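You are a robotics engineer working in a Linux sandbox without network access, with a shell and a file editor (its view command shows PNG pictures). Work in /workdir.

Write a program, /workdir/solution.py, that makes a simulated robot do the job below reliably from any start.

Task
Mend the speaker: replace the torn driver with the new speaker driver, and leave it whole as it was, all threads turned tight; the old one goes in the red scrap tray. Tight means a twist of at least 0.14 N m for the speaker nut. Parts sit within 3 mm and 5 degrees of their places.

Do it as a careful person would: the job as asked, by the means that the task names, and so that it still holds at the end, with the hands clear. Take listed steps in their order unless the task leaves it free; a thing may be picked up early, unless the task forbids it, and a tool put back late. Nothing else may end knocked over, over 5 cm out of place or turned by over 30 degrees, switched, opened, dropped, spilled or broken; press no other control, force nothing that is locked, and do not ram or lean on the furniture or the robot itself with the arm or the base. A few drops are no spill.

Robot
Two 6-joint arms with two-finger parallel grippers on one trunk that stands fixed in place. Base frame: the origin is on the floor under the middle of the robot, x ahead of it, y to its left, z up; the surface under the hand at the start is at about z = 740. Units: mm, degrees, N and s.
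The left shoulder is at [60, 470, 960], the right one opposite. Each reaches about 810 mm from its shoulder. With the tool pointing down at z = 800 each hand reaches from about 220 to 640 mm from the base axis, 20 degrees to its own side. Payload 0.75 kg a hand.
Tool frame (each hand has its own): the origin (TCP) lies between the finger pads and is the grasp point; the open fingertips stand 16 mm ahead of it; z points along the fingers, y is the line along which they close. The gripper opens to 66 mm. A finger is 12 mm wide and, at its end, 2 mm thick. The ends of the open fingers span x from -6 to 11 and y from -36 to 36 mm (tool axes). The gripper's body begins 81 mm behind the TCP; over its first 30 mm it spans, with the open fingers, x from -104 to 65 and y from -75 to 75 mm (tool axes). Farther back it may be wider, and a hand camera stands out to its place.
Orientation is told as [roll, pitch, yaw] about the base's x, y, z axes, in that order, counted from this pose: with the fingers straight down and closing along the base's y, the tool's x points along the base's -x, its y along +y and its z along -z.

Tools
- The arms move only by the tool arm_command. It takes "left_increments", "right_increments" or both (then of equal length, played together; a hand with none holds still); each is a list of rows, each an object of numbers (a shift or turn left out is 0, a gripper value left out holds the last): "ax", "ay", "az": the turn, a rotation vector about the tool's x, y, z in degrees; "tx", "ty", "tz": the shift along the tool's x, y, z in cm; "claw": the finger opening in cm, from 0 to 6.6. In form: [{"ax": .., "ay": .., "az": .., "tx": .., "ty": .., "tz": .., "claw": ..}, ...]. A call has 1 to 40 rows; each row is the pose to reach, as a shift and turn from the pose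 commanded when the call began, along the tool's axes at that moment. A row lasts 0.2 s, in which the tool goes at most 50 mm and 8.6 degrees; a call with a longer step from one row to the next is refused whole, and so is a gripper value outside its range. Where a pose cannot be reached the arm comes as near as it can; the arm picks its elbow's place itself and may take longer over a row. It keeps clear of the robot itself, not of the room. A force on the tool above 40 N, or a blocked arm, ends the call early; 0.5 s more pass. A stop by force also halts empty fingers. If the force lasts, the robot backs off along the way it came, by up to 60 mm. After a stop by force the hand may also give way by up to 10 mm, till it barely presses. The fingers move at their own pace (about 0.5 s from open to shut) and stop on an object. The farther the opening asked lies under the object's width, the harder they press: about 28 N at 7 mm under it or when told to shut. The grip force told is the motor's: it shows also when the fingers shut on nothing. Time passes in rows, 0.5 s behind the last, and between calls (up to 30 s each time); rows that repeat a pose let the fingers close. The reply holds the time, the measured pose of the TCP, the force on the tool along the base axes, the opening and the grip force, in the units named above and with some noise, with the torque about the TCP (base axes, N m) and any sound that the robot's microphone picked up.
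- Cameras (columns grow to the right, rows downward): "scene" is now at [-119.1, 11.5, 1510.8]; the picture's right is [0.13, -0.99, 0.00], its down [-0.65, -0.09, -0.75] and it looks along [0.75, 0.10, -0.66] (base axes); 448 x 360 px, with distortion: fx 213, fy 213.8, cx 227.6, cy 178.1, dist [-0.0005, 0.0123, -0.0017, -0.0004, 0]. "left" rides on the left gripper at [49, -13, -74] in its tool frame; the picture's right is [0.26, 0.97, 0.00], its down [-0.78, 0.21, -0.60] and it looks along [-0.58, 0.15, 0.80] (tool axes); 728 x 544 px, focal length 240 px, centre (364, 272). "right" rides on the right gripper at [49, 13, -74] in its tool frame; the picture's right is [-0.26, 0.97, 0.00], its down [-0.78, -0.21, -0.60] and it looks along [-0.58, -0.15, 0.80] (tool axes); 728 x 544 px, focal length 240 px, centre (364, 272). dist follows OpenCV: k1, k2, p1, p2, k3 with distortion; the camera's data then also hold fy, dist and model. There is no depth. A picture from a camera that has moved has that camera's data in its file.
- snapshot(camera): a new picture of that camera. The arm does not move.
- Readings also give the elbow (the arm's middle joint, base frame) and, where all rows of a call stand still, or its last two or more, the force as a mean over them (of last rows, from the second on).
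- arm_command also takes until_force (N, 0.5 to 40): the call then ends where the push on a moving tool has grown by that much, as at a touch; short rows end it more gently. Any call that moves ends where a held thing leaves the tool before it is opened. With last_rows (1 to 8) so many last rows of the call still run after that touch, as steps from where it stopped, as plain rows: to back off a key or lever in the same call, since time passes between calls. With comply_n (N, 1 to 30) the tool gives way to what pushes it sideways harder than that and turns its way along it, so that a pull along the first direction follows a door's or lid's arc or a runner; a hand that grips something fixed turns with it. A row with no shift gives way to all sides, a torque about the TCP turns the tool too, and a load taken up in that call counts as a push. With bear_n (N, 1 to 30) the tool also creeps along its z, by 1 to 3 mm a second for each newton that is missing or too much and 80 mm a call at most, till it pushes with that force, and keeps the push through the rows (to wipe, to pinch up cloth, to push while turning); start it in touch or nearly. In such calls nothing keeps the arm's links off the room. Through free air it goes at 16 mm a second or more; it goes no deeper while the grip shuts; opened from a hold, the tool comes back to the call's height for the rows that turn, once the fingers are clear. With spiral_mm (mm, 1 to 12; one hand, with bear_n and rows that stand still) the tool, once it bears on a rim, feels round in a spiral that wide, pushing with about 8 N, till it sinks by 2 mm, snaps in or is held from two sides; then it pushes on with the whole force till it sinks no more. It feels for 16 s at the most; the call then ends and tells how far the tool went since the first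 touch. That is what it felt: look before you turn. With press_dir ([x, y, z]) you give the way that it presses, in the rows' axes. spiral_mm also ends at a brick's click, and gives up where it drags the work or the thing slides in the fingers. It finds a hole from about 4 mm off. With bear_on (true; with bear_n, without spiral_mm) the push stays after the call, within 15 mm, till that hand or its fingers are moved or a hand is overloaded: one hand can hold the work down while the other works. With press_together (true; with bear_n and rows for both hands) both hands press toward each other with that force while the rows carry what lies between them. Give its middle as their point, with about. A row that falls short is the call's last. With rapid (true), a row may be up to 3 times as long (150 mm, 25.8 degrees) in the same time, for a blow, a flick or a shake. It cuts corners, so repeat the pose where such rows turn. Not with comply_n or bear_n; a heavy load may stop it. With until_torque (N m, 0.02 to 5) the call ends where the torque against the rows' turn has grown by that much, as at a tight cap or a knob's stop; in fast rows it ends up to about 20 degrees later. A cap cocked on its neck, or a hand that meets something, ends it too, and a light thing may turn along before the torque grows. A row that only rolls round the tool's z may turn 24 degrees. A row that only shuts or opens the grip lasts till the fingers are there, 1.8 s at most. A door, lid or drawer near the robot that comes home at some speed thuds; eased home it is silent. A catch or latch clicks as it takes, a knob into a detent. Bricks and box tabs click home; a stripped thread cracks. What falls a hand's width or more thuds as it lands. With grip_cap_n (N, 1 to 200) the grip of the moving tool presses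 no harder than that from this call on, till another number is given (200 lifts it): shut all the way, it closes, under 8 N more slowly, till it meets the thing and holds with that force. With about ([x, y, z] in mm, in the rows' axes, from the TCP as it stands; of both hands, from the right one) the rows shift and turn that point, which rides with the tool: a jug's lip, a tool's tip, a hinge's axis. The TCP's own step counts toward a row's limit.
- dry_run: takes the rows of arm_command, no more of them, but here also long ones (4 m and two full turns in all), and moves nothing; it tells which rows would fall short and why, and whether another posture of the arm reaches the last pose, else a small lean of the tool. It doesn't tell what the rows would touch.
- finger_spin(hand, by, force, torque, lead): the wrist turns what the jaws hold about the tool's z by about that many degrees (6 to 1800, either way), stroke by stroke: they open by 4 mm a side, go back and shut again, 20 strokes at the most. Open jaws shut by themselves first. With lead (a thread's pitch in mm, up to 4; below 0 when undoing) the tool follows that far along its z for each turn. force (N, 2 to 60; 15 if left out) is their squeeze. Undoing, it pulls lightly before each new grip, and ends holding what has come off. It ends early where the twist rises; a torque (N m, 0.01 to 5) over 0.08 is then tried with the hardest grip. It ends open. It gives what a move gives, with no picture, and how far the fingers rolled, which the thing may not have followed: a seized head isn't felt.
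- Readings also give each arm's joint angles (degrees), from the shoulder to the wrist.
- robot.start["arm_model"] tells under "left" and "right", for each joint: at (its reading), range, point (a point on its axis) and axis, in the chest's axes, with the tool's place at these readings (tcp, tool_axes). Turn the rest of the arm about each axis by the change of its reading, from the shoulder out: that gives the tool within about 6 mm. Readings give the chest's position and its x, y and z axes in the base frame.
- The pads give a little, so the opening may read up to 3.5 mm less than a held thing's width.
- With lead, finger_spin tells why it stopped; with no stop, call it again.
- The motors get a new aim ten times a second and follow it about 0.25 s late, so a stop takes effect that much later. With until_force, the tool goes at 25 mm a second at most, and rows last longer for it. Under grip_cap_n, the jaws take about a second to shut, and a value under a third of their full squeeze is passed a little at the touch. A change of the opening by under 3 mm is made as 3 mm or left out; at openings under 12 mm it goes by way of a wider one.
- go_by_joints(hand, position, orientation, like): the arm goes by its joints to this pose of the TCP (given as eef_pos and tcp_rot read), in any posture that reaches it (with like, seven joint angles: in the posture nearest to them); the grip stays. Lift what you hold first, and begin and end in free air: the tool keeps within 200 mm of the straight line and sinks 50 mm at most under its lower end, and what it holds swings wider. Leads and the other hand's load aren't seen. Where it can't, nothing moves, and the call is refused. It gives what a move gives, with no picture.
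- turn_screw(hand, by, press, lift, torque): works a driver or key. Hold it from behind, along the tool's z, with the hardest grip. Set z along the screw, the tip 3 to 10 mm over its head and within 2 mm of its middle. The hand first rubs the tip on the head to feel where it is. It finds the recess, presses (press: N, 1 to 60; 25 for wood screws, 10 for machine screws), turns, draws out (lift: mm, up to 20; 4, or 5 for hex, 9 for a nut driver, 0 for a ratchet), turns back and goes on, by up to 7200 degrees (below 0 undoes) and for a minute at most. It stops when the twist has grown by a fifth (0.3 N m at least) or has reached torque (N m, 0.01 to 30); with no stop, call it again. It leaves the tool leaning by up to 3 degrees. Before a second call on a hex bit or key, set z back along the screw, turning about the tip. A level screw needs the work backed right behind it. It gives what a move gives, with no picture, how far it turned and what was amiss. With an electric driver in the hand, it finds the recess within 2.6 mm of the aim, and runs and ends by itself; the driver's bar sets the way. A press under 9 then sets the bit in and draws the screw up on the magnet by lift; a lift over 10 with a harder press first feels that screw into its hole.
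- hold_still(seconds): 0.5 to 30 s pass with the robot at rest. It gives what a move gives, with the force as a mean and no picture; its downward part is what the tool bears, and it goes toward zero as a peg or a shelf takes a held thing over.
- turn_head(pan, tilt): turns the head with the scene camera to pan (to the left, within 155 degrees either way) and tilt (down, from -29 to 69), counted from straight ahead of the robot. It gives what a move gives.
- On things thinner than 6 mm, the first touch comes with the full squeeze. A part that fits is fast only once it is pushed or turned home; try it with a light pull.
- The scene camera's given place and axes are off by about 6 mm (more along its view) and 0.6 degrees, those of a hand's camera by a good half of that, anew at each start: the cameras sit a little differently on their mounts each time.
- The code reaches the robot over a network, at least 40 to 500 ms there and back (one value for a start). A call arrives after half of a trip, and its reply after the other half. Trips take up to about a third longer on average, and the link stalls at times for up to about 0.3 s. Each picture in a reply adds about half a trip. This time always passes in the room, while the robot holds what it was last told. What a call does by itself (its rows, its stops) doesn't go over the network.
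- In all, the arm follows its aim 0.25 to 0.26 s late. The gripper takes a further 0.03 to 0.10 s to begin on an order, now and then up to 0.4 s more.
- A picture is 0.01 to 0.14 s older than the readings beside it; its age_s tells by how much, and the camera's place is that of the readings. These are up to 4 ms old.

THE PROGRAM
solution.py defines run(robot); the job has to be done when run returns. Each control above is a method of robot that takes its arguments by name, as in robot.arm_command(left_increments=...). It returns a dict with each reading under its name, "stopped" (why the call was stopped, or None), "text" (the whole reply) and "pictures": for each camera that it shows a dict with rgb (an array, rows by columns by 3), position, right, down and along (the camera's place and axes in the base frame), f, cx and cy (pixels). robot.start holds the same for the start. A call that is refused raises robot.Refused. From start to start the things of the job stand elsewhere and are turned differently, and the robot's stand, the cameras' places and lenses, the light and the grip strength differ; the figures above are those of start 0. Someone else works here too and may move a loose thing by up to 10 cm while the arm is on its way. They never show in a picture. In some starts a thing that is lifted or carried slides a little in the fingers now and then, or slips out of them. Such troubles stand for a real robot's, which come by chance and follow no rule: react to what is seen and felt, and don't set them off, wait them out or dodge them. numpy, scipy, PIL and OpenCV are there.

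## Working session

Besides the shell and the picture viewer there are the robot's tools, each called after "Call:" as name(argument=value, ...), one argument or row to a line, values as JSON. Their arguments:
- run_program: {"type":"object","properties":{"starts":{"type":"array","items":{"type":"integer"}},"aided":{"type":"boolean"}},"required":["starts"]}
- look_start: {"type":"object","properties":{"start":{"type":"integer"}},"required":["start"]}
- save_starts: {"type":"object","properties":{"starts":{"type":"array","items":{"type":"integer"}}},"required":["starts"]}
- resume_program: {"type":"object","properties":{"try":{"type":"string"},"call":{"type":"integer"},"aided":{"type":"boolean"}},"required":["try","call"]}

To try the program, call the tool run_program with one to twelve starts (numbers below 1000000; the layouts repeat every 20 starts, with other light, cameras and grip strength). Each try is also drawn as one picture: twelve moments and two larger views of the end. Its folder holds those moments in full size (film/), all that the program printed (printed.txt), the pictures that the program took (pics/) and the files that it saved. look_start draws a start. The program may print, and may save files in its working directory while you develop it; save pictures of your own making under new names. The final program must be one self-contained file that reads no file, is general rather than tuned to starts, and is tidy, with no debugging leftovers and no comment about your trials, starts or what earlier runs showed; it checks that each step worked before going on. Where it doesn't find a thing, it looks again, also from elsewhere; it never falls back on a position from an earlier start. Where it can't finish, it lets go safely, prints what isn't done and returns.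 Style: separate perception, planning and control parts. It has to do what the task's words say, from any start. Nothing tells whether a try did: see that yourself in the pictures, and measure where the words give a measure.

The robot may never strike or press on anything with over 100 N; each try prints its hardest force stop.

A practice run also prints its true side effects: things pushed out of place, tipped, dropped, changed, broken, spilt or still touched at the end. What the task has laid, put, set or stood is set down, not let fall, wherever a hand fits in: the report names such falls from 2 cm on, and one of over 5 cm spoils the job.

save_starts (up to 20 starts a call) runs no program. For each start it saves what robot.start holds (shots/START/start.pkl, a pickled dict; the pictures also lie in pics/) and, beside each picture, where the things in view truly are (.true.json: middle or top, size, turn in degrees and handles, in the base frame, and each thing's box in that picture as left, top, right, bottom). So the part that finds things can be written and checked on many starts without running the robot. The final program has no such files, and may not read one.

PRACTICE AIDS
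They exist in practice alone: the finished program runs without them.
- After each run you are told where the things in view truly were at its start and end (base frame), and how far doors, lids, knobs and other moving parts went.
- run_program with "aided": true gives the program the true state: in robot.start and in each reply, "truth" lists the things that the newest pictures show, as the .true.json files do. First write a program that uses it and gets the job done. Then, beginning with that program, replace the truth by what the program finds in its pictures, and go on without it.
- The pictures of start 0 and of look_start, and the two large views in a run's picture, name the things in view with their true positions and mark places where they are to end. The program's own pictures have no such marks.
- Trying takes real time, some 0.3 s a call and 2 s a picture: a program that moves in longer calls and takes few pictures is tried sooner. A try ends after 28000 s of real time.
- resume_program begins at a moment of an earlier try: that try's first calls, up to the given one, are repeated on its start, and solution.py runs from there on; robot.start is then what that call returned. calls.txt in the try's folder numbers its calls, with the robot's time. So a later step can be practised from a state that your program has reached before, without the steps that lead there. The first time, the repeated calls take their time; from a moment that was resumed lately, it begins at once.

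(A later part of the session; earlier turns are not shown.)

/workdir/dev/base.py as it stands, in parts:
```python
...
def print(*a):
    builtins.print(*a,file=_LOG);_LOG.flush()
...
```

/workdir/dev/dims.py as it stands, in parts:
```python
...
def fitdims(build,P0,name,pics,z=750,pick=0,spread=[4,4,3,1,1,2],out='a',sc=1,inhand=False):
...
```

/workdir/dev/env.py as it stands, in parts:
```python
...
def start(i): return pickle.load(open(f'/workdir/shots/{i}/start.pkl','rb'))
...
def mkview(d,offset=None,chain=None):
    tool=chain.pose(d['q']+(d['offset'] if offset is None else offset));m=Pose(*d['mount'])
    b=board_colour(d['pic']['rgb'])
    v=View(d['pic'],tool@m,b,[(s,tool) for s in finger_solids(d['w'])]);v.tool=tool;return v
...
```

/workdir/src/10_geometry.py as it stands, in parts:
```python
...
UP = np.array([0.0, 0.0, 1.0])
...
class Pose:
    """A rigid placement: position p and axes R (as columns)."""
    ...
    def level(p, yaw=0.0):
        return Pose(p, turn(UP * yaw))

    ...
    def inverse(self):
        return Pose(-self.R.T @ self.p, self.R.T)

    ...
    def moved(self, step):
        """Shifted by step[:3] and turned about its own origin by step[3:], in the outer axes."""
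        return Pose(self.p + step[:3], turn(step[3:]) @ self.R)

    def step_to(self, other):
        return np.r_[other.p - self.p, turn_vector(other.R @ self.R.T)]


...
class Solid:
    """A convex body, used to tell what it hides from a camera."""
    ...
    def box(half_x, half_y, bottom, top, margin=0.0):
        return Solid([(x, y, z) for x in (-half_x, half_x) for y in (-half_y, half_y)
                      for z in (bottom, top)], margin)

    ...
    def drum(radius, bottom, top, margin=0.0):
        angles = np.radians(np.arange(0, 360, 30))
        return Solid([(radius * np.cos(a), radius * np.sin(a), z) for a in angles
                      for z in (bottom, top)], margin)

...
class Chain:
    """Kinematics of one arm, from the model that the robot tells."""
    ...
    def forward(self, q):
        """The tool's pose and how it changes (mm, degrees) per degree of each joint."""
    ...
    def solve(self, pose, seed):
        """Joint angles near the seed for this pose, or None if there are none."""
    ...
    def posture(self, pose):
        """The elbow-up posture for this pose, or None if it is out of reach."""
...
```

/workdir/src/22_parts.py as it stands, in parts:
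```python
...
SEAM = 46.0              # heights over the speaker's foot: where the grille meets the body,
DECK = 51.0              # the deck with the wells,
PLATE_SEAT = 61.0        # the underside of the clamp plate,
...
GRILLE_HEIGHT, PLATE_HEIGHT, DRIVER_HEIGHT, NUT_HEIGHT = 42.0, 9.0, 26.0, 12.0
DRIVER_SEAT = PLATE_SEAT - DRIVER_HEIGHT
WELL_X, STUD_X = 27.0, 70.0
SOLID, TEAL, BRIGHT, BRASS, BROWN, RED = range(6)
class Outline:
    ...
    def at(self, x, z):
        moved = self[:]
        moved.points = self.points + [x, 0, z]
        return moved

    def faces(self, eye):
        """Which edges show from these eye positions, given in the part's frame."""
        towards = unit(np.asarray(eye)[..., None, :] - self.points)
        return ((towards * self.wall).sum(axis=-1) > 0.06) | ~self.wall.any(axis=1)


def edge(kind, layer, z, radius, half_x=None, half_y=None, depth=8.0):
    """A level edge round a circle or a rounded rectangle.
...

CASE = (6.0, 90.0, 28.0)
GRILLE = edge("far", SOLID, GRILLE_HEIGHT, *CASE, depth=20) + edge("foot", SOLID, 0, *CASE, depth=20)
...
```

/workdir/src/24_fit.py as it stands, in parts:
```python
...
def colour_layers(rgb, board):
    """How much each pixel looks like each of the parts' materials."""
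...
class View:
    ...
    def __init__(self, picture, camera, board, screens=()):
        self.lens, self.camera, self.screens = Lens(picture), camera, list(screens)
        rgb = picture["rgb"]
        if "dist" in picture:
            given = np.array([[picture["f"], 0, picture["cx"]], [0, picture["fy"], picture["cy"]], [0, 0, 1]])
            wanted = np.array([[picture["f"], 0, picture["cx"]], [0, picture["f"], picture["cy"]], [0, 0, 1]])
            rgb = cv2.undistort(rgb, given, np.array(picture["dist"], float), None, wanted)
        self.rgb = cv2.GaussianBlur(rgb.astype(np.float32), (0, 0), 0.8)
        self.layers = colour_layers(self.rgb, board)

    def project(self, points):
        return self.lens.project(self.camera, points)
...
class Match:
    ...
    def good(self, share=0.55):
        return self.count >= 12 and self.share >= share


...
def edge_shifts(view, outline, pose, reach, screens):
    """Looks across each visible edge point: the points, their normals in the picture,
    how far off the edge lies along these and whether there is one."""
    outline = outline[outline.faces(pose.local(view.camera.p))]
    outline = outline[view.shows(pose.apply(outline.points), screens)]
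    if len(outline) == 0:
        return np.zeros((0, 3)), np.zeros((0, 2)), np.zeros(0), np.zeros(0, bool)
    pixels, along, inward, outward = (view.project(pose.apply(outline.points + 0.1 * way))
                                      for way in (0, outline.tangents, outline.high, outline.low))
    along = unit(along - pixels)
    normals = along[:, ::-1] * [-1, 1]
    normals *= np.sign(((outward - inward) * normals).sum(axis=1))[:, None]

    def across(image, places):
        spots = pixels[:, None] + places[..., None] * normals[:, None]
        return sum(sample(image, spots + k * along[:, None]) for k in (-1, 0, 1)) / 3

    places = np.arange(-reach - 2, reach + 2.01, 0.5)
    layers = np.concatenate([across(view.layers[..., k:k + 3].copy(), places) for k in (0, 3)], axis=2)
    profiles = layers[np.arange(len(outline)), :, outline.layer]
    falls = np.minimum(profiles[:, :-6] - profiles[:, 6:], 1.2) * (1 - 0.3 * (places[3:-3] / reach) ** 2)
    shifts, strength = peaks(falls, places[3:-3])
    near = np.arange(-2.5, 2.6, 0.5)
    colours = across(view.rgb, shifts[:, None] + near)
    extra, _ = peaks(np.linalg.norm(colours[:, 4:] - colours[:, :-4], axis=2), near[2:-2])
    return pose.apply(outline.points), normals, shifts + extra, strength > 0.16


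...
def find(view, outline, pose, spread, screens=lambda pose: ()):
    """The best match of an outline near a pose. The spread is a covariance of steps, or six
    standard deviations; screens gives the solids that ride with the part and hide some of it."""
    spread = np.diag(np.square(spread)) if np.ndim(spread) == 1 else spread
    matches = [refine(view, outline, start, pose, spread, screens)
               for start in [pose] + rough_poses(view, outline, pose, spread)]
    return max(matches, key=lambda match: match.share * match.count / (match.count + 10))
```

View /workdir/pics/b.png

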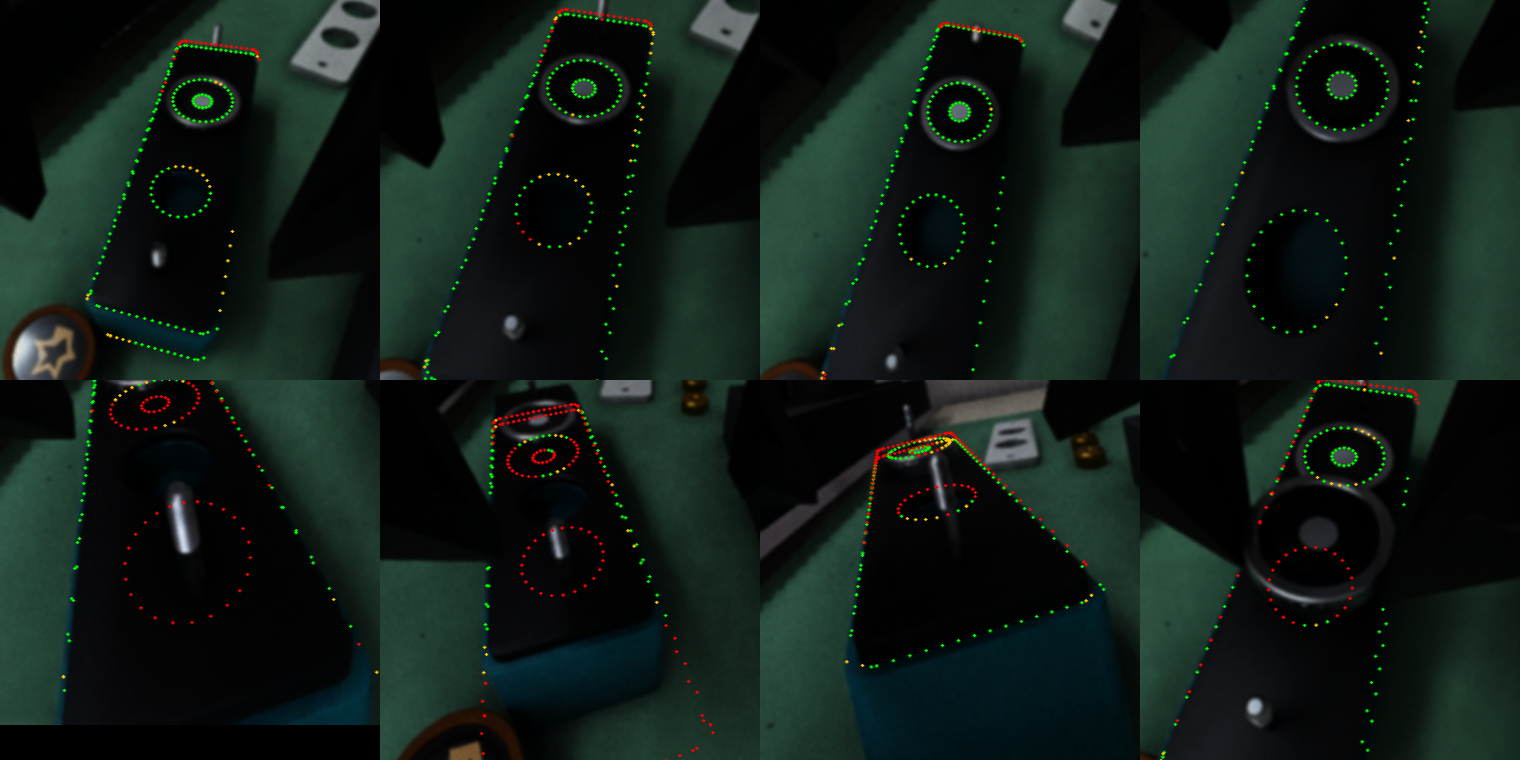

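```bash
cd /workdir; python3 - <<'E'
import re
s=open('src/24_fit.py').read()
s=s.replace("""        self.rgb = cv2.GaussianBlur(rgb.astype(np.float32), (0, 0), 0.8)
        self.layers = colour_layers(self.rgb, board)
""","""        self.rgb = cv2.GaussianBlur(rgb.astype(np.float32), (0, 0), 0.8)
        self.light = cv2.GaussianBlur(rgb.astype(np.float32) ** 2.2, (0, 0), 0.8)
        self.layers = colour_layers(self.rgb, board)
""").replace("colours = across(view.rgb,","colours = across(view.light,")
open('src/24_fit.py','w').write(s)
E
cat >> dev/dims.py <<'E'
def circ(kind,layer,z,r,r0,depth=3):
    e=edge(kind,layer,z,r0,depth=depth);e.points=e.points*[r/r0,r/r0,1];return e
def rr(kind,layer,z,r,hx,hy,r0,hx0,hy0,depth=8):
    o=edge(kind,layer,z,r0,hx0,hy0,depth=depth)
    p=o.points.copy();c=np.sign(p[:,:2])*np.minimum(np.abs(p[:,:2]),[hx0-r0,hy0-r0]);n=np.cross(o.tangents,UP)[:,:2]
    o.points=np.c_[c*[(hx-r)/(hx0-r0),(hy-r)/(hy0-r0)]+n*r,p[:,2]];return o
E
cat > /tmp/d3.py <<'E'
exec(open('/workdir/dev/dims.py').read())
def bare(hx,hy,lx,ly,zd,rw,zc,rc,zr,rr_,fx,fy):
    o=rr("foot",TEAL,0,6,fx,fy,6,90,28)+rr("far",SOLID,46,6,hx,hy,6,90,28)
    o=o[~((np.abs(o.points[:,0])>88)&(o.layer==SOLID))]if 0 else o
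    t=rr("far",SOLID,zd,4,lx,ly,4,87.5,25.5,2);t=t[np.abs(t.tangents[:,1])>.5]
    f=rr("brim",TEAL,46,4,lx,ly,4,87.5,25.5,2);f=f[np.abs(f.tangents[:,1])>.5]
    o=o[(np.abs(o.tangents[:,1])<.5)|(o.layer==TEAL)]
    return o+t+f+circ("face",TEAL,zd,rw,13.,6).at(-27,0)+(circ("hole",BRIGHT,zr,rr_,16.,2)+circ("face",BRIGHT,zc,rc,8.,4)).at(27,0)
fitdims(bare,dict(hx=90,hy=28,lx=87.5,ly=25.5,zd=51,rw=14,zc=59.4,rc=5,zr=60.6,rr_=16,fx=90,fy=28),'speaker body',[(16,35),(16,36),(16,37),(16,38),(18,6),(18,7),(18,4),(18,5)],out='a',sc=1.3,spread=[10,10,8,3,3,3])
def drv(ro,zo,ri,zc,rc):
    return circ("hole",BRIGHT,25,ri,16.,2)+circ("face",BRIGHT,zc,rc,8.,4)+circ("far",SOLID,zo,ro,20.,10)
fitdims(lambda zo,ri,zc,rc:drv(20,zo,ri,zc,rc),dict(zo=25.5,ri=16,zc=24,rc=5),'speaker driver',[(17,0),(17,1),(17,2),(17,3),(17,4),(18,2)],z=None,out='c',sc=2)
def nut(zt,zb,rh):
    return circ("far",BRASS,zt,11,11.,6)+circ("foot",BRASS,zb,11,11.,6)+circ("hole",BRIGHT,12,rh,6.,3)
fitdims(nut,dict(zt=11.5,zb=.4,rh=3),'speaker nut',[(16,3),(16,4),(16,5),(16,6),(16,9),(16,10),(16,11),(16,12)],z=None,out='d',sc=2)
def gr(hx,hy,zt,r):
    return rr("far",SOLID,zt,r,hx,hy,6,90,28)+rr("foot",SOLID,0,r,90,28,6,90,28)
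fitdims(gr,dict(hx=90,hy=28,zt=42,r=6),'speaker grille',[(12,12),(12,13),(12,14),(16,23),(16,35),(16,37),(16,25),(12,16)],z=None,out='e',sc=.7)
cv2.imwrite('pics/b.png',np.vstack([cv2.imread(f'pics/{k}.png') for k in 'ae']))
cv2.imwrite('pics/a.png',np.vstack([cv2.imread(f'pics/{k}.png') for k in 'cd']))
E
python3 /tmp/d3.py
```

```text
speaker body {'hx': (87.92, 0.4), 'hy': (27.3, 0.06), 'lx': (87.4, 0.16), 'ly': (24.44, 0.1), 'zd': (49.92, 0.14), 'rw': (14.15, 0.05), 'zc': (59.09, 0.15), 'rc': (5.04, 0.04), 'zr': (60.07, 0.14), 'rr_': (16.07, 0.04), 'fx': (89.31, 0.23), 'fy': (27.17, 0.38)}
   166 0.87 [-0.69  1.65  0.84  0.38 -0.56  0.97]
   160 0.91 [ 0.72 -0.29  2.41  0.07 -0.49  1.01]
   143 0.92 [ 0.51  0.19  3.14 -0.28 -0.94  0.95]
   132 0.92 [ 1.2   0.16  1.34 -0.   -0.59  0.95]
   148 0.86 [-18.09  17.59  12.02   3.64   1.84  -0.44]
   172 0.86 [-26.48  20.32  13.28   4.05   2.66   1.  ]
   159 0.69 [-4.25 13.69 12.33  2.52  0.22 -2.37]
   151 0.32 [-7.43 -2.11 -3.19 -8.44 -0.49  2.94]
speaker driver {'zo': (25.09, 0.15), 'ri': (16.44, 0.07), 'zc': (23.82, 0.07), 'rc': (5.17, 0.03)}
   67 0.91 [-0.18  1.66 -1.13 -0.99  0.25 -0.  ]
   68 1.0 [ 0.85  1.44  0.64 -1.08  1.02  0.  ]
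   66 0.97 [ 1.4   1.12 -0.08 -1.2   0.27 -0.  ]
   65 0.95 [ 0.3   1.54  1.69 -0.19  0.49 -0.  ]
   65 0.86 [-0.65  1.56 -0.31  0.45 -0.05  0.  ]
   68 0.94 [ 1.79  1.58  0.89 -0.4   0.51 -0.  ]
speaker nut {'zt': (12.6, 0.17), 'zb': (1.97, 0.27), 'rh': (3.02, 0.04)}
   26 0.92 [ 0.28  0.95 -1.16 -0.04 -0.1   0.  ]
   31 0.9 [ 1.46  0.89 -0.97 -0.74 -0.02  0.  ]
   30 0.9 [ 0.78  1.09 -0.98  0.23 -0.15 -0.  ]
   29 0.86 [ 0.02  1.05 -0.02  0.71  0.1   0.  ]
   28 0.89 [0.95 0.76 0.34 0.13 0.18 0.  ]
   31 0.87 [ 1.12  0.9  -1.34 -0.44  0.12 -0.  ]
   30 0.93 [ 0.67  1.25 -1.29  0.55 -0.36 -0.  ]
   29 0.86 [-0.12  1.13 -0.92  0.35 -0.26  0.  ]
speaker grille {'hx': (90.15, 0.24), 'hy': (27.88, 0.1), 'zt': (40.1, 0.58), 'r': (6.23, 0.24)}
   64 0.88 [-0.3   1.64  3.29  0.04  1.32  0.39]
   88 0.97 [-0.9   1.63  1.68 -0.11  0.5  -0.01]
   41 1.0 [ 1.65  2.51 -1.52  0.06 -0.17  0.24]
   45 0.96 [ 0.56  3.85 -0.43  0.01 -0.24  0.11]
   45 0.98 [ 0.54  3.64 -0.25 -0.16 -0.   -0.29]
   49 0.98 [ 1.17  4.73 -0.27 -0.06  0.16  0.03]
   48 0.94 [ 0.91  4.28  0.89 -0.37 -0.27 -0.25]
   42 1.0 [ 2.5   3.17 -0.4  -0.65  0.12 -0.21]
```

View /workdir/pics/b.png

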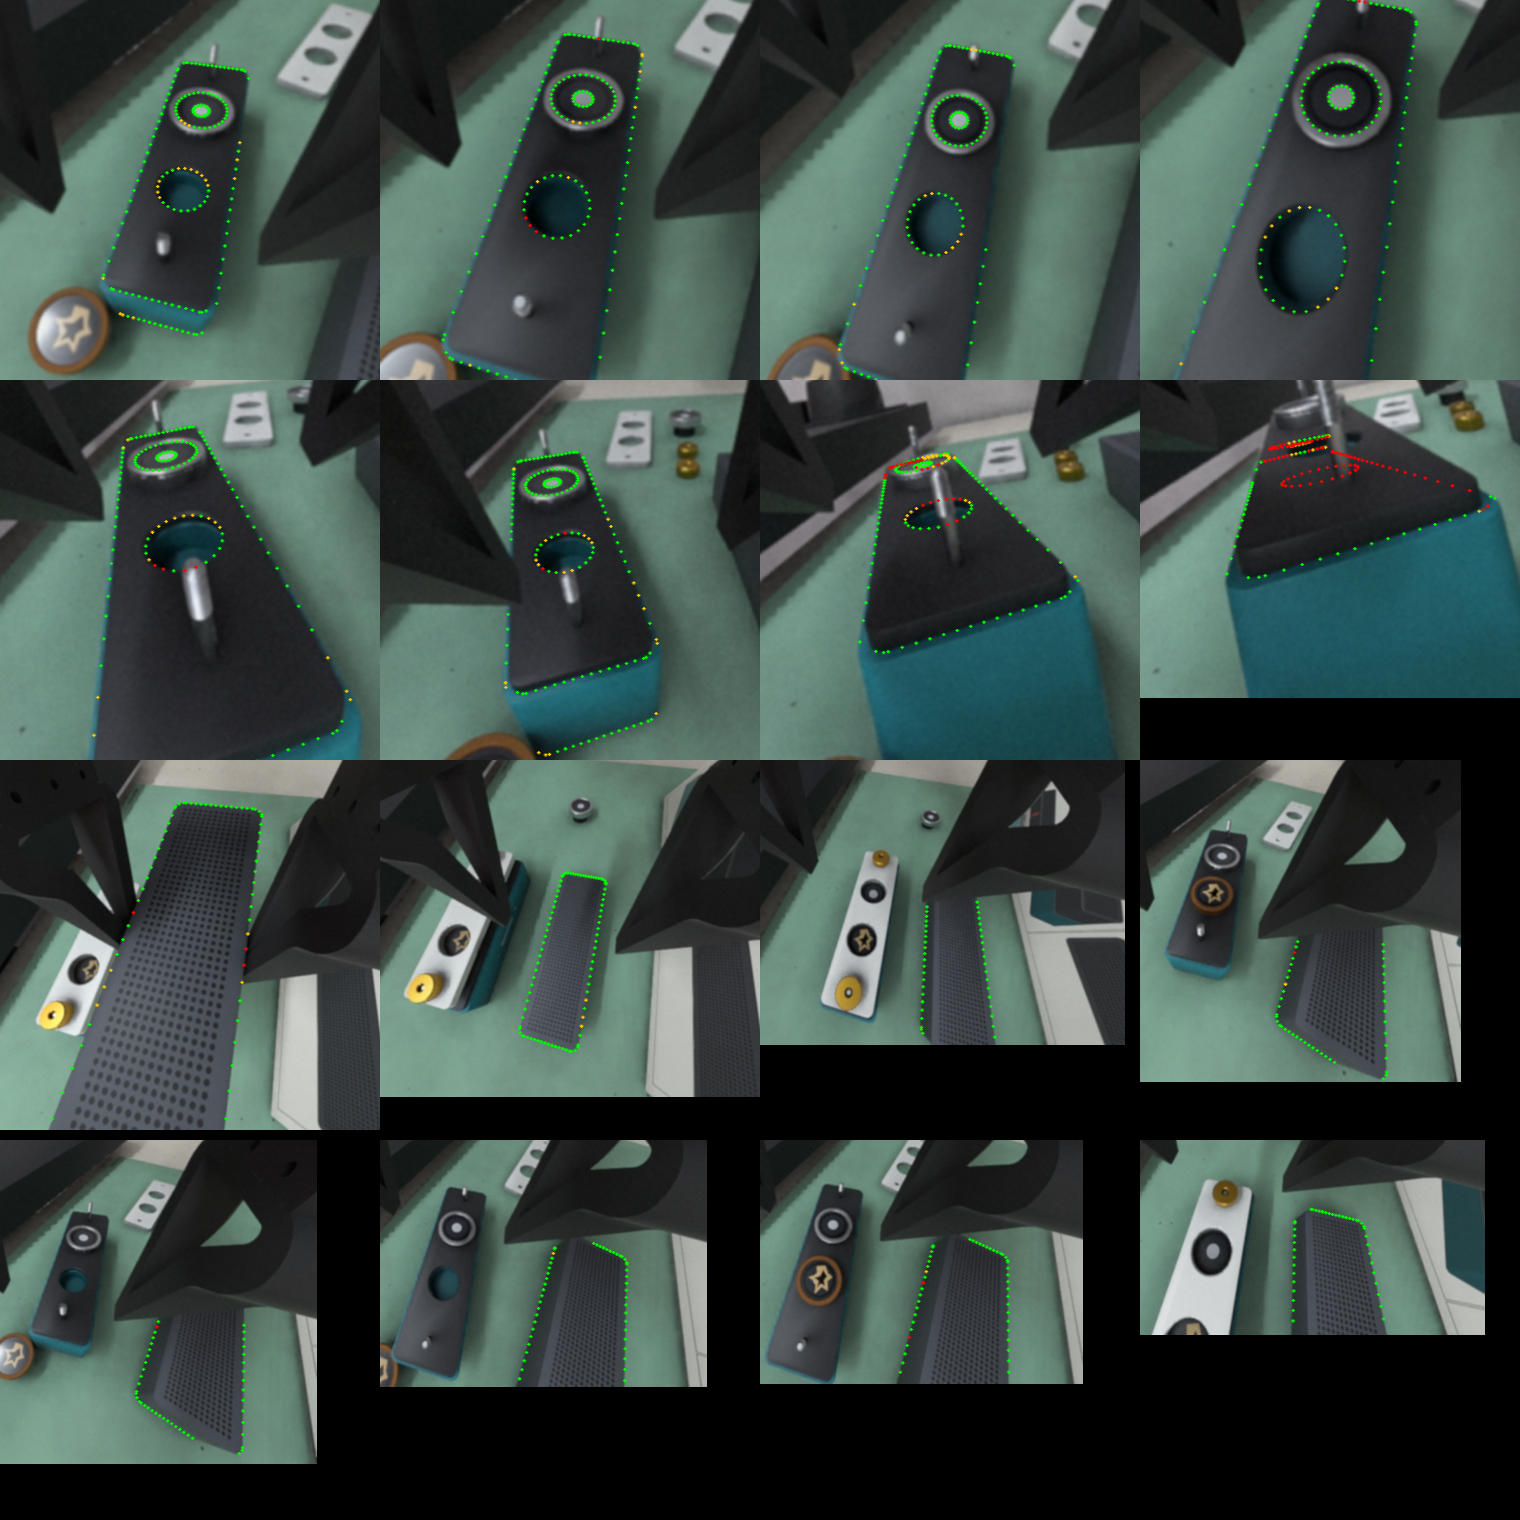

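```bash
cd /workdir; python3 - <<'E'
s=open('src/22_parts.py').read()
i=s.index('CASE = (6.0')
s=s[:i]+'''def ends(outline):
    return outline[np.abs(outline.tangents[:, 1]) > 0.5]


def sides(outline):
    return outline[np.abs(outline.tangents[:, 1]) <= 0.5]


CASE = (6.0, 90.0, 27.8)
GRILLE = edge("far", SOLID, GRILLE_HEIGHT - 1, *CASE, depth=20) + edge("foot", SOLID, 0, *CASE, depth=20)
PLATE_TOP = (edge("face", BRIGHT, PLATE_HEIGHT, 5.8, 83.0, 23.0)
             + edge("hole", BRIGHT, PLATE_HEIGHT, 15.8, depth=5).at(WELL_X, 0)
             + edge("hole", BRIGHT, PLATE_HEIGHT, 15.8, depth=5).at(-WELL_X, 0))
PLATE = PLATE_TOP + edge("far", SOLID, PLATE_HEIGHT, 5.8, 83.0, 23.0) + edge("foot", SOLID, 0, 5.8, 83.0, 23.0)
NUT = (edge("far", BRASS, NUT_HEIGHT - 0.5, 11.0, depth=6) + edge("foot", BRASS, 0.8, 11.0, depth=6)
       + edge("hole", BRIGHT, NUT_HEIGHT - 1.0, 3.0, depth=3))
CONE = edge("hole", BRIGHT, DRIVER_HEIGHT - 0.8, 16.2, depth=2) + edge("face", BRIGHT, DRIVER_HEIGHT - 1.9, 5.1, depth=4)
DRIVER = CONE + edge("far", SOLID, DRIVER_HEIGHT - 0.6, 20.0, depth=10)
TORN_TOP = edge("hole", BROWN, DRIVER_HEIGHT - 0.8, 16.2, depth=2) + edge("far", BROWN, DRIVER_HEIGHT - 0.4, 20.0, depth=2)
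TORN = TORN_TOP + edge("foot", BROWN, 16.3, 20.0, depth=2)
TRAY = edge("far", RED, 20.0, 8.0, 45.0, 50.0, depth=20) + edge("foot", RED, 0, 8.0, 45.0, 50.0, depth=15)

FOOT = edge("foot", TEAL, 0, *CASE, depth=20)
CLOSED = FOOT + edge("brim", TEAL, SEAM, *CASE, depth=20) + edge("far", SOLID, SEAM + GRILLE_HEIGHT - 1, *CASE, depth=20)
NEAR_END = ends(edge("brim", TEAL, SEAM, 4.0, 87.3, 25.0, depth=6))
PLATED = FOOT + NEAR_END + PLATE_TOP.at(0, PLATE_SEAT)
BARE = (FOOT + NEAR_END + sides(edge("far", SOLID, SEAM, 6.0, 89.5, 27.3, depth=20))
        + ends(edge("far", SOLID, DECK - 0.7, 4.0, 87.3, 25.0, depth=20)))
WELL = edge("face", TEAL, DECK - 0.5, 14.2, depth=6)
'''
open('src/22_parts.py','w').write(s)
E
cat > src/26_survey.py <<'E'


# =============================================================================
# Perception: keeping track of the things and of the arms' misreading
# =============================================================================

MISREADING = np.array([1.5, 1.5, 2.0, 3.0, 3.0, 2.5])    # of each joint, in degrees
DRIFT = np.array([0.015, 0.02, 0.02, 0.03, 0.03, 0.02])  # its change over a degree of travel
LEVEL = [0, 1, 5]                                        # the steps open to a thing that stands
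FIT_ERROR = np.diag(np.square([0.25, 0.25, 0.3, 0.15, 0.15, 0.1]))


class Thing:
    """A thing of the job: its looks, its size and where it is."""

    def __init__(self, name, outline, half_x, half_y, height, grip_z=0.0, weight=0.0):
        self.name, self.outline, self.height, self.grip_z, self.weight = name, outline, height, grip_z, weight
        self.half, self.round = np.array([half_x, half_y]), half_x == half_y
        self.solid = Solid.drum(half_x, 0, height, 1.0) if self.round else Solid.box(half_x, half_y, 0, height, 1.0)
        self.pose = None    # where it stands; None while it is unseen, held or part of the speaker


class Survey:
    """A Kalman filter over each joint's misreading and each standing thing's x, y and yaw.

    Things stand level on known heights, so each look at one also tells how the arm is misread.
    """

    def __init__(self, hands, things):
        self.hands, self.things = hands, things
        self.slots = {hand: 6 * k + np.arange(6) for k, hand in enumerate(hands)}
        self.slots.update({thing: 6 * len(hands) + 3 * k + np.arange(3) for k, thing in enumerate(things)})
        self.doubt = np.diag(np.r_[np.tile(MISREADING ** 2, len(hands)), np.zeros(3 * len(things))])
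        self.postures = {hand: hand.q.copy() for hand in hands}

    def follow(self, hand):
        """Allows for the misreading having changed with the posture."""
        travel = np.abs(hand.q - self.postures[hand])
        travel[1:5] += 0.5 * travel[1:5].max()
        slot = self.slots[hand]
        self.doubt[slot, slot] += DRIFT ** 2 * travel
        self.postures[hand] = hand.q.copy()

    def carried(self, hand, point):
        """The step that each degree of misreading gives to a point that rides with the hand."""
        tool, jacobian = hand.chain.forward(hand.q + hand.offset)
        jacobian[:3] += np.radians(np.cross(jacobian[3:].T, point - tool.p).T)
        slopes = np.zeros((6, len(self.doubt)))
        slopes[:, self.slots[hand]] = jacobian
        return slopes

    def apparent(self, hand, thing):
        """How each unknown moves the thing as the hand's camera sees it."""
        slopes = -self.carried(hand, thing.pose.p)
        slopes[LEVEL, self.slots[thing]] = 1.0
        return slopes

    def spread(self, hand, thing):
        slopes = self.apparent(hand, thing)
        return slopes @ self.doubt @ slopes.T + FIT_ERROR

    def place(self, thing, pose, error, hand=None):
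        """Starts a thing afresh at a pose, which may have been told by a hand."""
        thing.pose = Pose.level(pose.p, pose.yaw)
        change = np.eye(len(self.doubt))
        change[self.slots[thing]] = self.carried(hand, pose.p)[LEVEL] if hand else 0.0
        self.doubt = change @ self.doubt @ change.T
        self.loosen(thing, error)

    def loosen(self, thing, error):
        """Allows for the thing having shifted by about error mm, and turned to match."""
        slot = self.slots[thing]
        self.doubt[slot, slot] += np.square([error, error, 0.0 if thing.round else min(0.7 * error, 20.0)])

    def learn(self, hand, thing, match):
        """Takes in a match from the picture that this hand has just taken."""
        seen = hand.pose.inverse() @ match.pose
        total = np.zeros(len(self.doubt))
        for _ in range(3):
            slopes = self.apparent(hand, thing)
            step = thing.pose.step_to(hand.pose @ seen) + slopes @ total
            gain = self.doubt @ slopes.T @ np.linalg.inv(np.eye(6) + match.weight @ self.spread(hand, thing))
            change = gain @ (match.weight @ step + match.pull) - total
            self.shift(change)
            total += change
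        self.doubt -= gain @ match.weight @ slopes @ self.doubt
        self.doubt = (self.doubt + self.doubt.T) / 2

    def shift(self, change):
        for hand in self.hands:
            hand.offset = hand.offset + change[self.slots[hand]]
        for thing in self.things:
            if thing.pose is not None:
                x, y, yaw = change[self.slots[thing]]
                thing.pose = thing.pose.moved(np.array([x, y, 0, 0, 0, yaw]))
E
cat > /tmp/t1.py <<'E'
exec(open('/workdir/dev/env.py').read())
class H:
    def __init__(s,st,side): s.chain=Chain(st,side);s.offset=np.zeros(6);s.q=np.array(st[side+'_joint angles'],float)[Chain.JOINTS]
    pose=property(lambda s:s.chain.pose(s.q+s.offset))
st=start(12);HH={s:H(st,s) for s in('left','right')}
sp=Thing('speaker',CLOSED,90,28,88);S=Survey(list(HH.values()),[sp])
S.place(sp,Pose.level([332,100,750],95),12)
DD={k:pickle.load(open(f'runs/{k:03d}_start12/data.pkl','rb')) for k in(12,16,17,18)}
E1=BARE+WELL.at(-27,0)+CONE.at(27,DRIVER_SEAT);E2=BARE+TORN_TOP.at(-27,DRIVER_SEAT)+CONE.at(27,DRIVER_SEAT)
seq=[(12,i,CLOSED,0) for i in range(10)]+[(12,i,PLATED,3*(i==14)) for i in range(14,22)]+[(12,22,PLATED,4),(16,13,PLATED,20),(16,14,PLATED,0),(16,15,PLATED,0),(16,16,PLATED,0)]+[(16,i,E2,1*(i==23)) for i in range(23,29)]+[(16,i,E1,1*(i==35)) for i in range(35,39)]+[(18,i,E1,0) for i in (7,6,4)]+[(17,5,E1,0),(16,35,E1,0),(16,38,E1,0),(18,7,E1,0)]
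for k,i,o,lo in seq:
    d=DD[k][i];h=HH[d['side']];h.q=d['q'];S.follow(h);S.loosen(sp,lo)
    v=mkview(d,h.offset,h.chain);t=time.time();C=S.spread(h,sp)
    m=find(v,o,sp.pose,C);e=sp.pose.step_to(m.pose)
    if m.good(): S.learn(h,sp,m)
    T=[t['centre'][:2]+[t['yaw']+180] for t in d['truth'] if t['name']=='speaker body']
    print(k,i,d['side'][0],m.count,round(m.share,2),'err',e,'sig',np.sqrt(np.diag(C)).round(1),'off',h.offset.round(1),'sp',(np.r_[sp.pose.p[:2],sp.pose.yaw]-T[0]).round(1),round(time.time()-t,1))
E
python3 /tmp/t1.py
```

```text
12 0 r 98 0.99 err [-7.1   3.52  0.06 -0.1  -0.2  -1.49] sig [27.9 26.7 22.8  3.6  3.3  8.9] off [-0.5  0.   0.   0.2 -0.   0.1] sp [ 3.2 -4.1  0.8] 0.6
12 1 r 98 0.99 err [ 0.26  0.02  0.32  0.    0.03 -0.06] sig [0.5 0.4 0.5 0.3 0.4 0.2] off [-0.5  0.   0.   0.2 -0.1  0.1] sp [ 3.2 -4.1  0.8] 0.2
12 2 r 92 0.36 err [ 3.95  3.1   0.12  0.93 -0.98 -0.13] sig [5.4 4.9 4.6 1.  1.5 1.1] off [-0.5  0.   0.   0.2 -0.1  0.1] sp [ 3.2 -4.1  0.8] 0.4
12 3 r 95 0.39 err [ 5.65  2.59  1.34  0.89 -1.1  -1.27] sig [4.7 4.2 4.5 1.1 1.6 1.2] off [-0.5  0.   0.   0.2 -0.1  0.1] sp [ 3.2 -4.1  0.8] 0.4
12 4 l 56 1.0 err [-11.24  -5.83   2.69  -2.42   1.26  -1.19] sig [24.8 24.8 16.2  3.5  3.3  3.8] off [ 0.4  0.7 -0.9 -2.6  1.3  1.8] sp [0.3 0.6 0.1] 0.5
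12 5 l 56 1.0 err [-0.24  0.18 -0.04 -0.01  0.11 -0.05] sig [0.9 0.5 0.5 0.4 0.6 0.2] off [ 0.4  0.7 -0.9 -2.7  1.2  1.9] sp [0.6 0.5 0.1] 0.2
12 6 l 83 0.96 err [ 0.71  0.58 -0.11 -0.58  0.27  0.35] sig [2.6 1.2 0.9 0.3 0.7 0.2] off [ 0.8  0.8 -1.1 -3.4  1.5  2.1] sp [ 0.7  1.3 -0.2] 0.2
12 7 r 106 0.53 err [ 0.72  2.58  1.58  1.04 -0.16 -0.19] sig [2.8 3.2 3.3 1.  0.8 0.6] off [ 0.3  0.4 -0.6 -0.2 -0.1  2. ] sp [ 0.7  1.3 -0.2] 0.4
12 8 r 106 0.48 err [2.1  3.69 1.5  0.9  0.1  0.21] sig [2.8 3.2 3.3 1.  0.8 0.6] off [ 0.3  0.4 -0.6 -0.2 -0.1  2. ] sp [-1.3  0.3 -1.2] 0.3
12 9 l 64 0.91 err [ 1.76  0.81  0.26 -0.18  0.48  1.23] sig [0.7 0.6 0.7 0.2 0.3 0.2] off [ 1.3  1.7 -2.7 -4.4  2.1  3. ] sp [ 2.3 -4.9 -0.9] 0.2
12 14 l 134 0.93 err [ 3.08  2.81 -0.34  0.38  0.01  1.44] sig [3.4 3.5 1.1 0.3 0.3 2.1] off [ 1.3  1.7 -2.8 -4.2  2.   3.1] sp [ 4.3 -4.2  0.7] 0.3
12 15 l 126 0.93 err [-0.4  -0.15 -0.97  0.27 -0.17 -0.21] sig [0.7 0.8 0.7 0.3 0.3 0.2] off [ 1.3  1.5 -2.6 -4.   1.9  3.1] sp [ 2.9 -4.7  0.6] 0.2
12 16 l 80 0.91 err [ 2.29 -0.13  1.39  0.08 -0.18 -0.1 ] sig [1.2 0.9 0.9 0.2 0.3 0.2] off [ 1.3  1.2 -2.  -3.8  1.7  2.4] sp [ 2. -3.  0.] 0.2
12 17 l 68 0.91 err [ 0.28 -0.25 -0.18  0.16 -0.19 -0.08] sig [0.7 0.7 0.7 0.2 0.3 0.1] off [ 1.3  1.2 -1.8 -3.7  1.7  2.4] sp [ 1.3 -3.1  0. ] 0.2
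12 18 l 166 0.89 err [-2.25  1.05 -1.8   0.33  0.18  0.09] sig [1.5 1.6 1.3 0.3 0.3 0.2] off [ 1.2  0.9 -1.8 -3.7  1.6  2.1] sp [ 0.6 -2.6 -0.2] 0.3
12 19 l 168 0.88 err [-0.17  0.56 -0.4   0.09 -0.06 -0.03] sig [0.6 0.6 0.6 0.2 0.3 0.1] off [ 1.2  0.8 -1.7 -3.7  1.5  2.1] sp [ 0.2 -2.4 -0.2] 0.3
12 20 l 165 0.87 err [-0.14  0.06  0.09  0.04 -0.14 -0.01] sig [0.4 0.4 0.5 0.2 0.3 0.1] off [ 1.2  0.8 -1.7 -3.6  1.6  2. ] sp [ 0.  -2.3 -0.2] 0.1
12 21 l 159 0.84 err [-0.28  0.17 -0.04  0.02 -0.1  -0.  ] sig [0.5 0.5 0.5 0.2 0.2 0.1] off [ 1.2  0.8 -1.8 -3.5  1.6  1.9] sp [-0.1 -2.3 -0.3] 0.1
12 22 l 168 0.86 err [-4.25 -2.24 -0.3  -0.05 -0.09  3.26] sig [4.  4.  0.5 0.2 0.2 2.8] off [ 1.2  0.8 -1.7 -3.5  1.6  1.9] sp [-0.7 -2.3 -0. ] 0.4
16 13 l 168 0.91 err [-20.8  -10.52  -0.18  -0.08  -0.06  14.12] sig [20.  20.   0.5  0.2  0.2 14. ] off [ 1.2  0.8 -1.7 -3.5  1.7  1.9] sp [ 0.4 -1.7  0.1] 0.5
16 14 l 134 1.0 err [ 0.81 -1.55  1.55 -0.16 -0.09 -0.01] sig [1.  1.1 1.1 0.2 0.2 0.2] off [ 1.2  0.7 -1.3 -3.5  1.5  2. ] sp [-0.5 -1.3  0.1] 0.3
16 15 l 70 0.91 err [ 0.41 -0.36  0.97  0.07 -0.12 -0.04] sig [1.  1.2 1.1 0.3 0.2 0.2] off [ 1.2  0.7 -1.1 -3.4  1.5  2. ] sp [-0.8 -1.2  0.1] 0.3
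16 16 l 116 0.93 err [-0.12  0.14 -0.85  0.09 -0.06  0.03] sig [0.8 1.  1.  0.3 0.2 0.1] off [ 1.2  0.6 -1.1 -3.4  1.5  2. ] sp [-1.2 -1.   0.2] 0.3
16 23 l 193 0.94 err [-0.6   1.   -0.3  -0.08 -0.2   0.08] sig [1.4 1.6 1.  0.3 0.3 0.7] off [ 1.2  0.6 -1.  -3.3  1.5  2. ] sp [-2.4 -1.   0.2] 0.3
16 24 l 180 0.91 err [-0.4   0.3  -0.1  -0.19 -0.21  0.  ] sig [0.8 1.  0.8 0.2 0.2 0.2] off [ 1.2  0.6 -1.2 -3.2  1.7  1.9] sp [-2.8 -0.7  0.3] 0.3
16 25 l 178 0.85 err [ 1.18 -1.78  2.88 -0.57 -0.41  0.03] sig [0.7 0.8 0.8 0.2 0.2 0.1] off [ 1.2  0.8 -0.9 -3.2  1.8  2. ] sp [-3.7  0.1  0.3] 0.3
16 26 l 165 0.8 err [-0.31  0.91 -2.17  0.2   0.07 -0.06] sig [0.7 0.9 0.7 0.2 0.2 0.1] off [ 1.2  0.6 -0.9 -3.1  1.8  2. ] sp [-3.9  0.3  0.3] 0.3
16 27 l 90 0.91 err [ 0.7  -0.38  1.36 -0.18 -0.26  0.03] sig [0.7 0.8 0.8 0.2 0.2 0.1] off [ 1.2  0.7 -0.9 -3.1  1.9  1.9] sp [-4.   0.4  0.3] 0.2
16 28 l 183 0.92 err [-0.72  0.69 -0.89  0.21  0.07  0.05] sig [0.9 1.1 1.1 0.3 0.2 0.1] off [ 1.2  0.6 -0.9 -3.1  1.8  1.9] sp [-4.3  0.5  0.3] 0.3
16 35 l 169 0.83 err [-0.57  0.85 -0.47  0.29  0.1  -0.14] sig [1.3 1.4 0.8 0.2 0.2 0.7] off [ 1.2  0.5 -0.9 -3.   1.7  1.9] sp [-4.4  0.4  0.1] 0.3
16 36 l 158 0.88 err [ 1.34 -2.    1.97 -0.29 -0.25  0.09] sig [0.8 1.  0.9 0.2 0.2 0.2] off [ 1.3  0.6 -0.6 -3.   1.7  1.9] sp [-4.8  0.7  0.2] 0.3
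16 37 l 155 0.89 err [-0.68  0.38  0.59 -0.15 -0.11 -0.  ] sig [0.7 0.8 0.8 0.2 0.2 0.1] off [ 1.3  0.6 -0.6 -3.1  1.7  1.9] sp [-5.1  1.   0.2] 0.2
16 38 l 130 0.92 err [ 0.26  0.33 -1.24 -0.12 -0.09 -0.06] sig [0.7 0.9 0.7 0.2 0.2 0.1] off [ 1.3  0.6 -0.7 -3.   1.8  1.9] sp [-5.1  1.2  0.2] 0.3
18 7 r 170 0.86 err [ 2.33  1.55 -1.16  0.54  0.08 -0.  ] sig [2.7 2.9 3.1 0.5 0.6 0.4] off [ 1.  -0.6  0.8 -0.7 -0.4  3.4] sp [-6.4  0.2 -0.1] 0.3
18 6 r 146 0.81 err [-0.5  -1.63  0.48 -0.3   0.12  0.11] sig [1.  1.3 1.1 0.4 0.4 0.3] off [ 0.8  0.1 -0.3 -0.6 -0.1  3. ] sp [-4.   1.3  0.3] 0.2
18 4 r 157 0.61 err [ 0.65 -0.44  0.74 -0.14 -0.07  0.02] sig [1.  1.1 1.4 0.4 0.3 0.3] off [ 0.7  0.4 -0.6 -0.5  0.1  2.9] sp [-3.2  1.7  0.5] 0.2
17 5 l 146 0.75 err [-0.83  0.65 -0.79 -0.06  0.15  0.15] sig [0.7 0.9 0.9 0.2 0.2 0.1] off [ 1.   0.6 -0.9 -3.1  1.9  1.9] sp [-3.3  1.9  0.5] 0.2
16 35 l 169 0.83 err [-0.27  0.83 -0.4   0.33  0.1  -0.05] sig [0.8 1.  0.8 0.2 0.2 0.1] off [ 1.   0.5 -0.9 -3.1  1.7  1.9] sp [-3.3  1.8  0.5] 0.2
16 38 l 130 0.92 err [ 1.2  -1.31  0.82 -0.32 -0.28 -0.08] sig [1.  1.3 1.2 0.3 0.2 0.1] off [ 1.   0.6 -0.8 -3.   1.9  1.9] sp [-3.3  1.9  0.5] 0.2
18 7 r 170 0.86 err [-0.54  0.64 -1.42  0.14  0.26 -0.09] sig [1.4 1.5 1.6 0.3 0.3 0.2] off [ 0.8  0.2 -0.7 -0.8  0.2  2.9] sp [-3.2  1.8  0.5] 0.3
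```

```bash
cd /workdir; python3 - <<'E'
s=open('src/22_parts.py').read()
s=s.replace("""        return ((towards * self.wall).sum(axis=-1) > 0.06) | ~self.wall.any(axis=1)
""","""        from_above = (towards[..., 2] > 0.12) | (self.high[:, 2] != 0)
        return from_above & (((towards * self.wall).sum(axis=-1) > 0.06) | ~self.wall.any(axis=1))
""")
open('src/22_parts.py','w').write(s)
E
cat > /tmp/t2.py <<'E'
exec(open('/workdir/dev/env.py').read())
import re
def lags(k):
    out={};last={}
    for l in open(f'runs/{k:03d}_start12/log.txt'):
        m=re.match(r'  ([lr]) t=.*lag=\[([^\]]*)\] F=\[([^\]]*)\] T=\[([^\]]*)\]',l)
        if m: last[m[1]]=[np.array(m[i].split(),float) for i in(2,3,4)]
        m=re.match(r'SNAP (\d+) .*?(left|right)',l)
        if m: out[int(m[1])]=last.get(m[2][0])
    return out
LG={k:lags(k) for k in(12,16,17)}
st=start(12);C=Chain(st,'left')
DD={k:pickle.load(open(f'runs/{k:03d}_start12/data.pkl','rb')) for k in(12,16,17,18)}
E1=BARE+WELL.at(-27,0)+CONE.at(27,DRIVER_SEAT);E2=BARE+TORN_TOP.at(-27,DRIVER_SEAT)+CONE.at(27,DRIVER_SEAT)
groups=[[(12,i,PLATED) for i in range(14,22)],[(16,i,PLATED) for i in range(13,17)]+[(16,i,E2) for i in range(23,29)]+[(16,i,E1) for i in range(35,39)]+[(17,5,E1)]]
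sp0=[Pose.level([329,107,750],93),Pose.level([303,95,750],110)]
off=np.array([1,.6,-.9,-3.1,1.8,1.9]);M=[]
for g,G in enumerate(groups):
    for k,i,o in G:
        d=DD[k][i];v=mkview(d,off,C);m=find(v,o,sp0[g],[4,4,3,1,1,1.5])
        W=np.linalg.inv(np.linalg.inv(m.weight+1e-6*np.eye(6))+np.diag([.1,.1,.1,.05,.05,.05])**2)
        lag,F,T=LG[k][i];t,J=C.forward(d['q']);tau=(J[:3].T@F*180/np.pi/1000+J[3:].T@T)
        M.append((g,d['q'],v.tool.inverse()@m.pose.moved(np.linalg.solve(m.weight+1e-3*np.eye(6),m.pull)),np.linalg.cholesky(W).T,lag,tau));print(k,i,round(m.share,2),sp0[g].step_to(m.pose),lag,tau)
for mode in('none','lag','sign','tau'):
    def res(x,raw=False):
        r=[]
        for g,q,rel,L,lag,tau in M:
            h={'none':0*lag,'lag':lag,'sign':np.sign(lag),'tau':tau}[mode]
            sp=sp0[g].moved(np.r_[x[12+3*g:14+3*g],0,0,0,x[14+3*g]])
            e=sp.step_to(C.pose(q+x[:6]+x[6:12]*h)@rel);r.append(e if raw else L@e)
        return np.array(r) if raw else np.r_[np.concatenate(r),(x[:6]-off)/2,x[6:12]/.5]
    s=least_squares(res,np.r_[off,np.zeros(12)],loss='soft_l1',f_scale=2)
    print(mode,round(s.cost),s.x[:6],s.x[6:12],np.sqrt(np.diag(np.linalg.inv(s.jac.T@s.jac)))[6:12],res(s.x,True).std(0))
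E
python3 /tmp/t2.py
```

```text
12 14 0.95 [-3.7   2.03 -0.73  0.46 -0.04  0.09] [-0.  -0.2  1.   0.5  0.1 -0.4] [-0.11 -0.27 -1.76 -0.04 -1.2  -0.06]
12 15 0.92 [-3.07  2.01 -1.22  0.36 -0.27  0.01] [-0.4  1.3  0.2  0.4 -0.5 -0.7] [ 0.08 -0.27 -0.18  0.05 -0.01  0.05]
12 16 0.91 [-3.28  2.16 -0.48  0.95 -0.02 -0.08] [ 0.3 -1.2  1.2  0.2 -0.8  0.2] [ 0.32  0.14 -1.63  0.19 -1.11  0.06]
12 17 0.91 [-1.67  1.62 -0.57  0.54 -0.93  0.05] [ 0.8  1.2 -0.6 -0.2  0.3  0.9] [ 0.02 -0.68 -0.46 -0.09 -0.03 -0.1 ]
12 18 0.89 [-3.87  2.4  -1.38  0.59  0.25  0.07] [ 0.3  0.9 -1.9 -0.1  0.7  0.1] [-0.1   0.72  2.04 -0.11  1.31 -0.08]
12 19 0.88 [-3.54  3.01 -1.6   0.54  0.17 -0.01] [ 0.1  0.5  1.   0.2 -0.4 -0.4] [ 0.11 -0.75 -0.49  0.13 -0.03  0.  ]
12 20 0.87 [-3.72  2.84 -1.29  0.54  0.15 -0.01] [-0.3 -0.7  0.4  0.2 -0.3 -0.4] [0.54 0.63 0.44 0.23 0.1  0.05]
12 21 0.85 [-3.91  2.86 -1.26  0.52  0.37  0.04] [-0.1  0.1  0.8 -0.  -0.3  0.1] [ 0.39 -0.99 -0.66  0.19 -0.07  0.1 ]
16 13 0.91 [-3.17  2.17 -1.57  0.45  0.47  0.38] [ 0.2  0.9 -0.3  1.  -0.2  0.1] [-0.37  0.65  1.98 -0.21  1.27 -0.04]
16 14 1.0 [-2.96  1.15 -0.86  0.39  0.44  0.39] [-0.1 -0.9  1.4  0.3 -0.6 -0.6] [-0.1  -0.02 -1.49  0.01 -1.02  0.06]
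16 15 0.93 [-1.03  1.31 -0.37  0.75 -0.68  0.39] [-0.1 -0.5  0.1 -0.3  0.3  0.5] [ 0.23 -0.34 -1.97  0.12 -1.11  0.01]
16 16 0.93 [-1.66  1.05 -0.86  0.5  -0.13  0.45] [-0.2  0.6  0.1 -0.1  0.1 -0. ] [ 0.26 -0.68 -0.55  0.12 -0.06  0.03]
16 23 0.97 [-2.34  2.05 -0.62  0.35 -0.53  0.45] [ 0.1  0.8 -0.3  1.  -0.   0.2] [-0.08  0.81  2.32 -0.15  1.48 -0.1 ]
16 24 0.95 [-2.37  1.66 -0.28 -0.03 -0.63  0.51] [-0.6 -0.9  0.7  0.6  0.  -0.9] [ 0.17 -0.49 -2.16  0.11 -1.38  0.03]
16 25 0.89 [-1.57  0.31  2.04 -0.57 -0.93  0.49] [-0.3 -0.6  0.5  0.2 -0.  -0.4] [ 0.41  0.17 -1.56  0.25 -1.2   0.07]
16 26 0.8 [-2.45  1.53 -1.09  0.18 -0.    0.4 ] [-0.2  0.9  0.3 -0.1 -0.4  0.1] [-0.22 -1.27 -1.05  0.03 -0.2   0.08]
16 27 1.0 [-0.92  0.54  2.34 -0.68 -1.11  0.69] [-0.2 -0.6  0.2 -0.4 -0.4  0.2] [ 0.13 -0.04 -1.59  0.17 -0.95  0.07]
16 28 0.85 [-1.38 -0.21  1.69 -0.21 -0.54  0.45] [-0.4  0.4 -0.  -0.1 -0.6  0.3] [ 0.51  0.74  2.3   0.11  1.34 -0.06]
16 35 0.84 [-3.08  2.77 -0.83  0.63 -0.12  0.29] [-0.2  0.1  0.4 -0.4  0.   0.1] [ 0.25  0.07 -2.01  0.06 -1.63 -0.11]
16 36 0.86 [-1.5   0.52  1.41  0.03 -0.55  0.48] [-0.2  0.   0.4 -0.4  0.1 -0.4] [ 0.4  -0.04 -1.96  0.31 -1.37  0.09]
16 37 0.93 [-2.06  0.78  2.01 -0.52 -0.85  0.36] [-0.2  0.1  0.2 -0.2  0.3 -0.2] [ 0.31 -0.39 -2.08  0.28 -1.33  0.08]
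16 38 0.93 [-1.79  0.99  0.35 -0.29 -0.52  0.29] [-0.5  1.4  0.2  0.1  0.1 -0.5] [ 0.2  -0.13 -0.27  0.11 -0.11  0.04]
17 5 0.74 [-3.2   1.54 -0.17 -0.37  0.27  0.66] [ 0.3 -0.6 -0.4  0.   0.1 -0.3] [-0.19  1.3   0.34 -0.12 -0.28  0.04]
none 339 [ 1.21 -0.05  0.09 -3.27  1.25  2.16] [ 0.  0.  0. -0. -0.  0.] [0.5 0.5 0.5 0.5 0.5 0.5] [0.73 0.61 1.19 0.48 0.6  0.1 ]
lag 326 [ 1.65 -0.09  0.17 -3.24  1.24  2.17] [-0.02 -0.05 -0.02 -0.02  0.   -0.02] [0.02 0.01 0.01 0.03 0.03 0.06] [0.72 0.62 1.15 0.48 0.6  0.1 ]
sign 329 [ 1.35 -0.02  0.04 -3.25  1.26  2.14] [-0.01 -0.03 -0.01 -0.01  0.02 -0.01] [0.01 0.01 0.01 0.01 0.01 0.02] [0.71 0.62 1.19 0.48 0.6  0.1 ]
tau 320 [ 1.79 -0.03  0.05 -3.23  1.31  2.13] [ 0.02  0.06 -0.05 -0.01  0.09  0.16] [0.04 0.01 0.01 0.12 0.02 0.29] [0.72 0.64 1.11 0.48 0.61 0.1 ]
```

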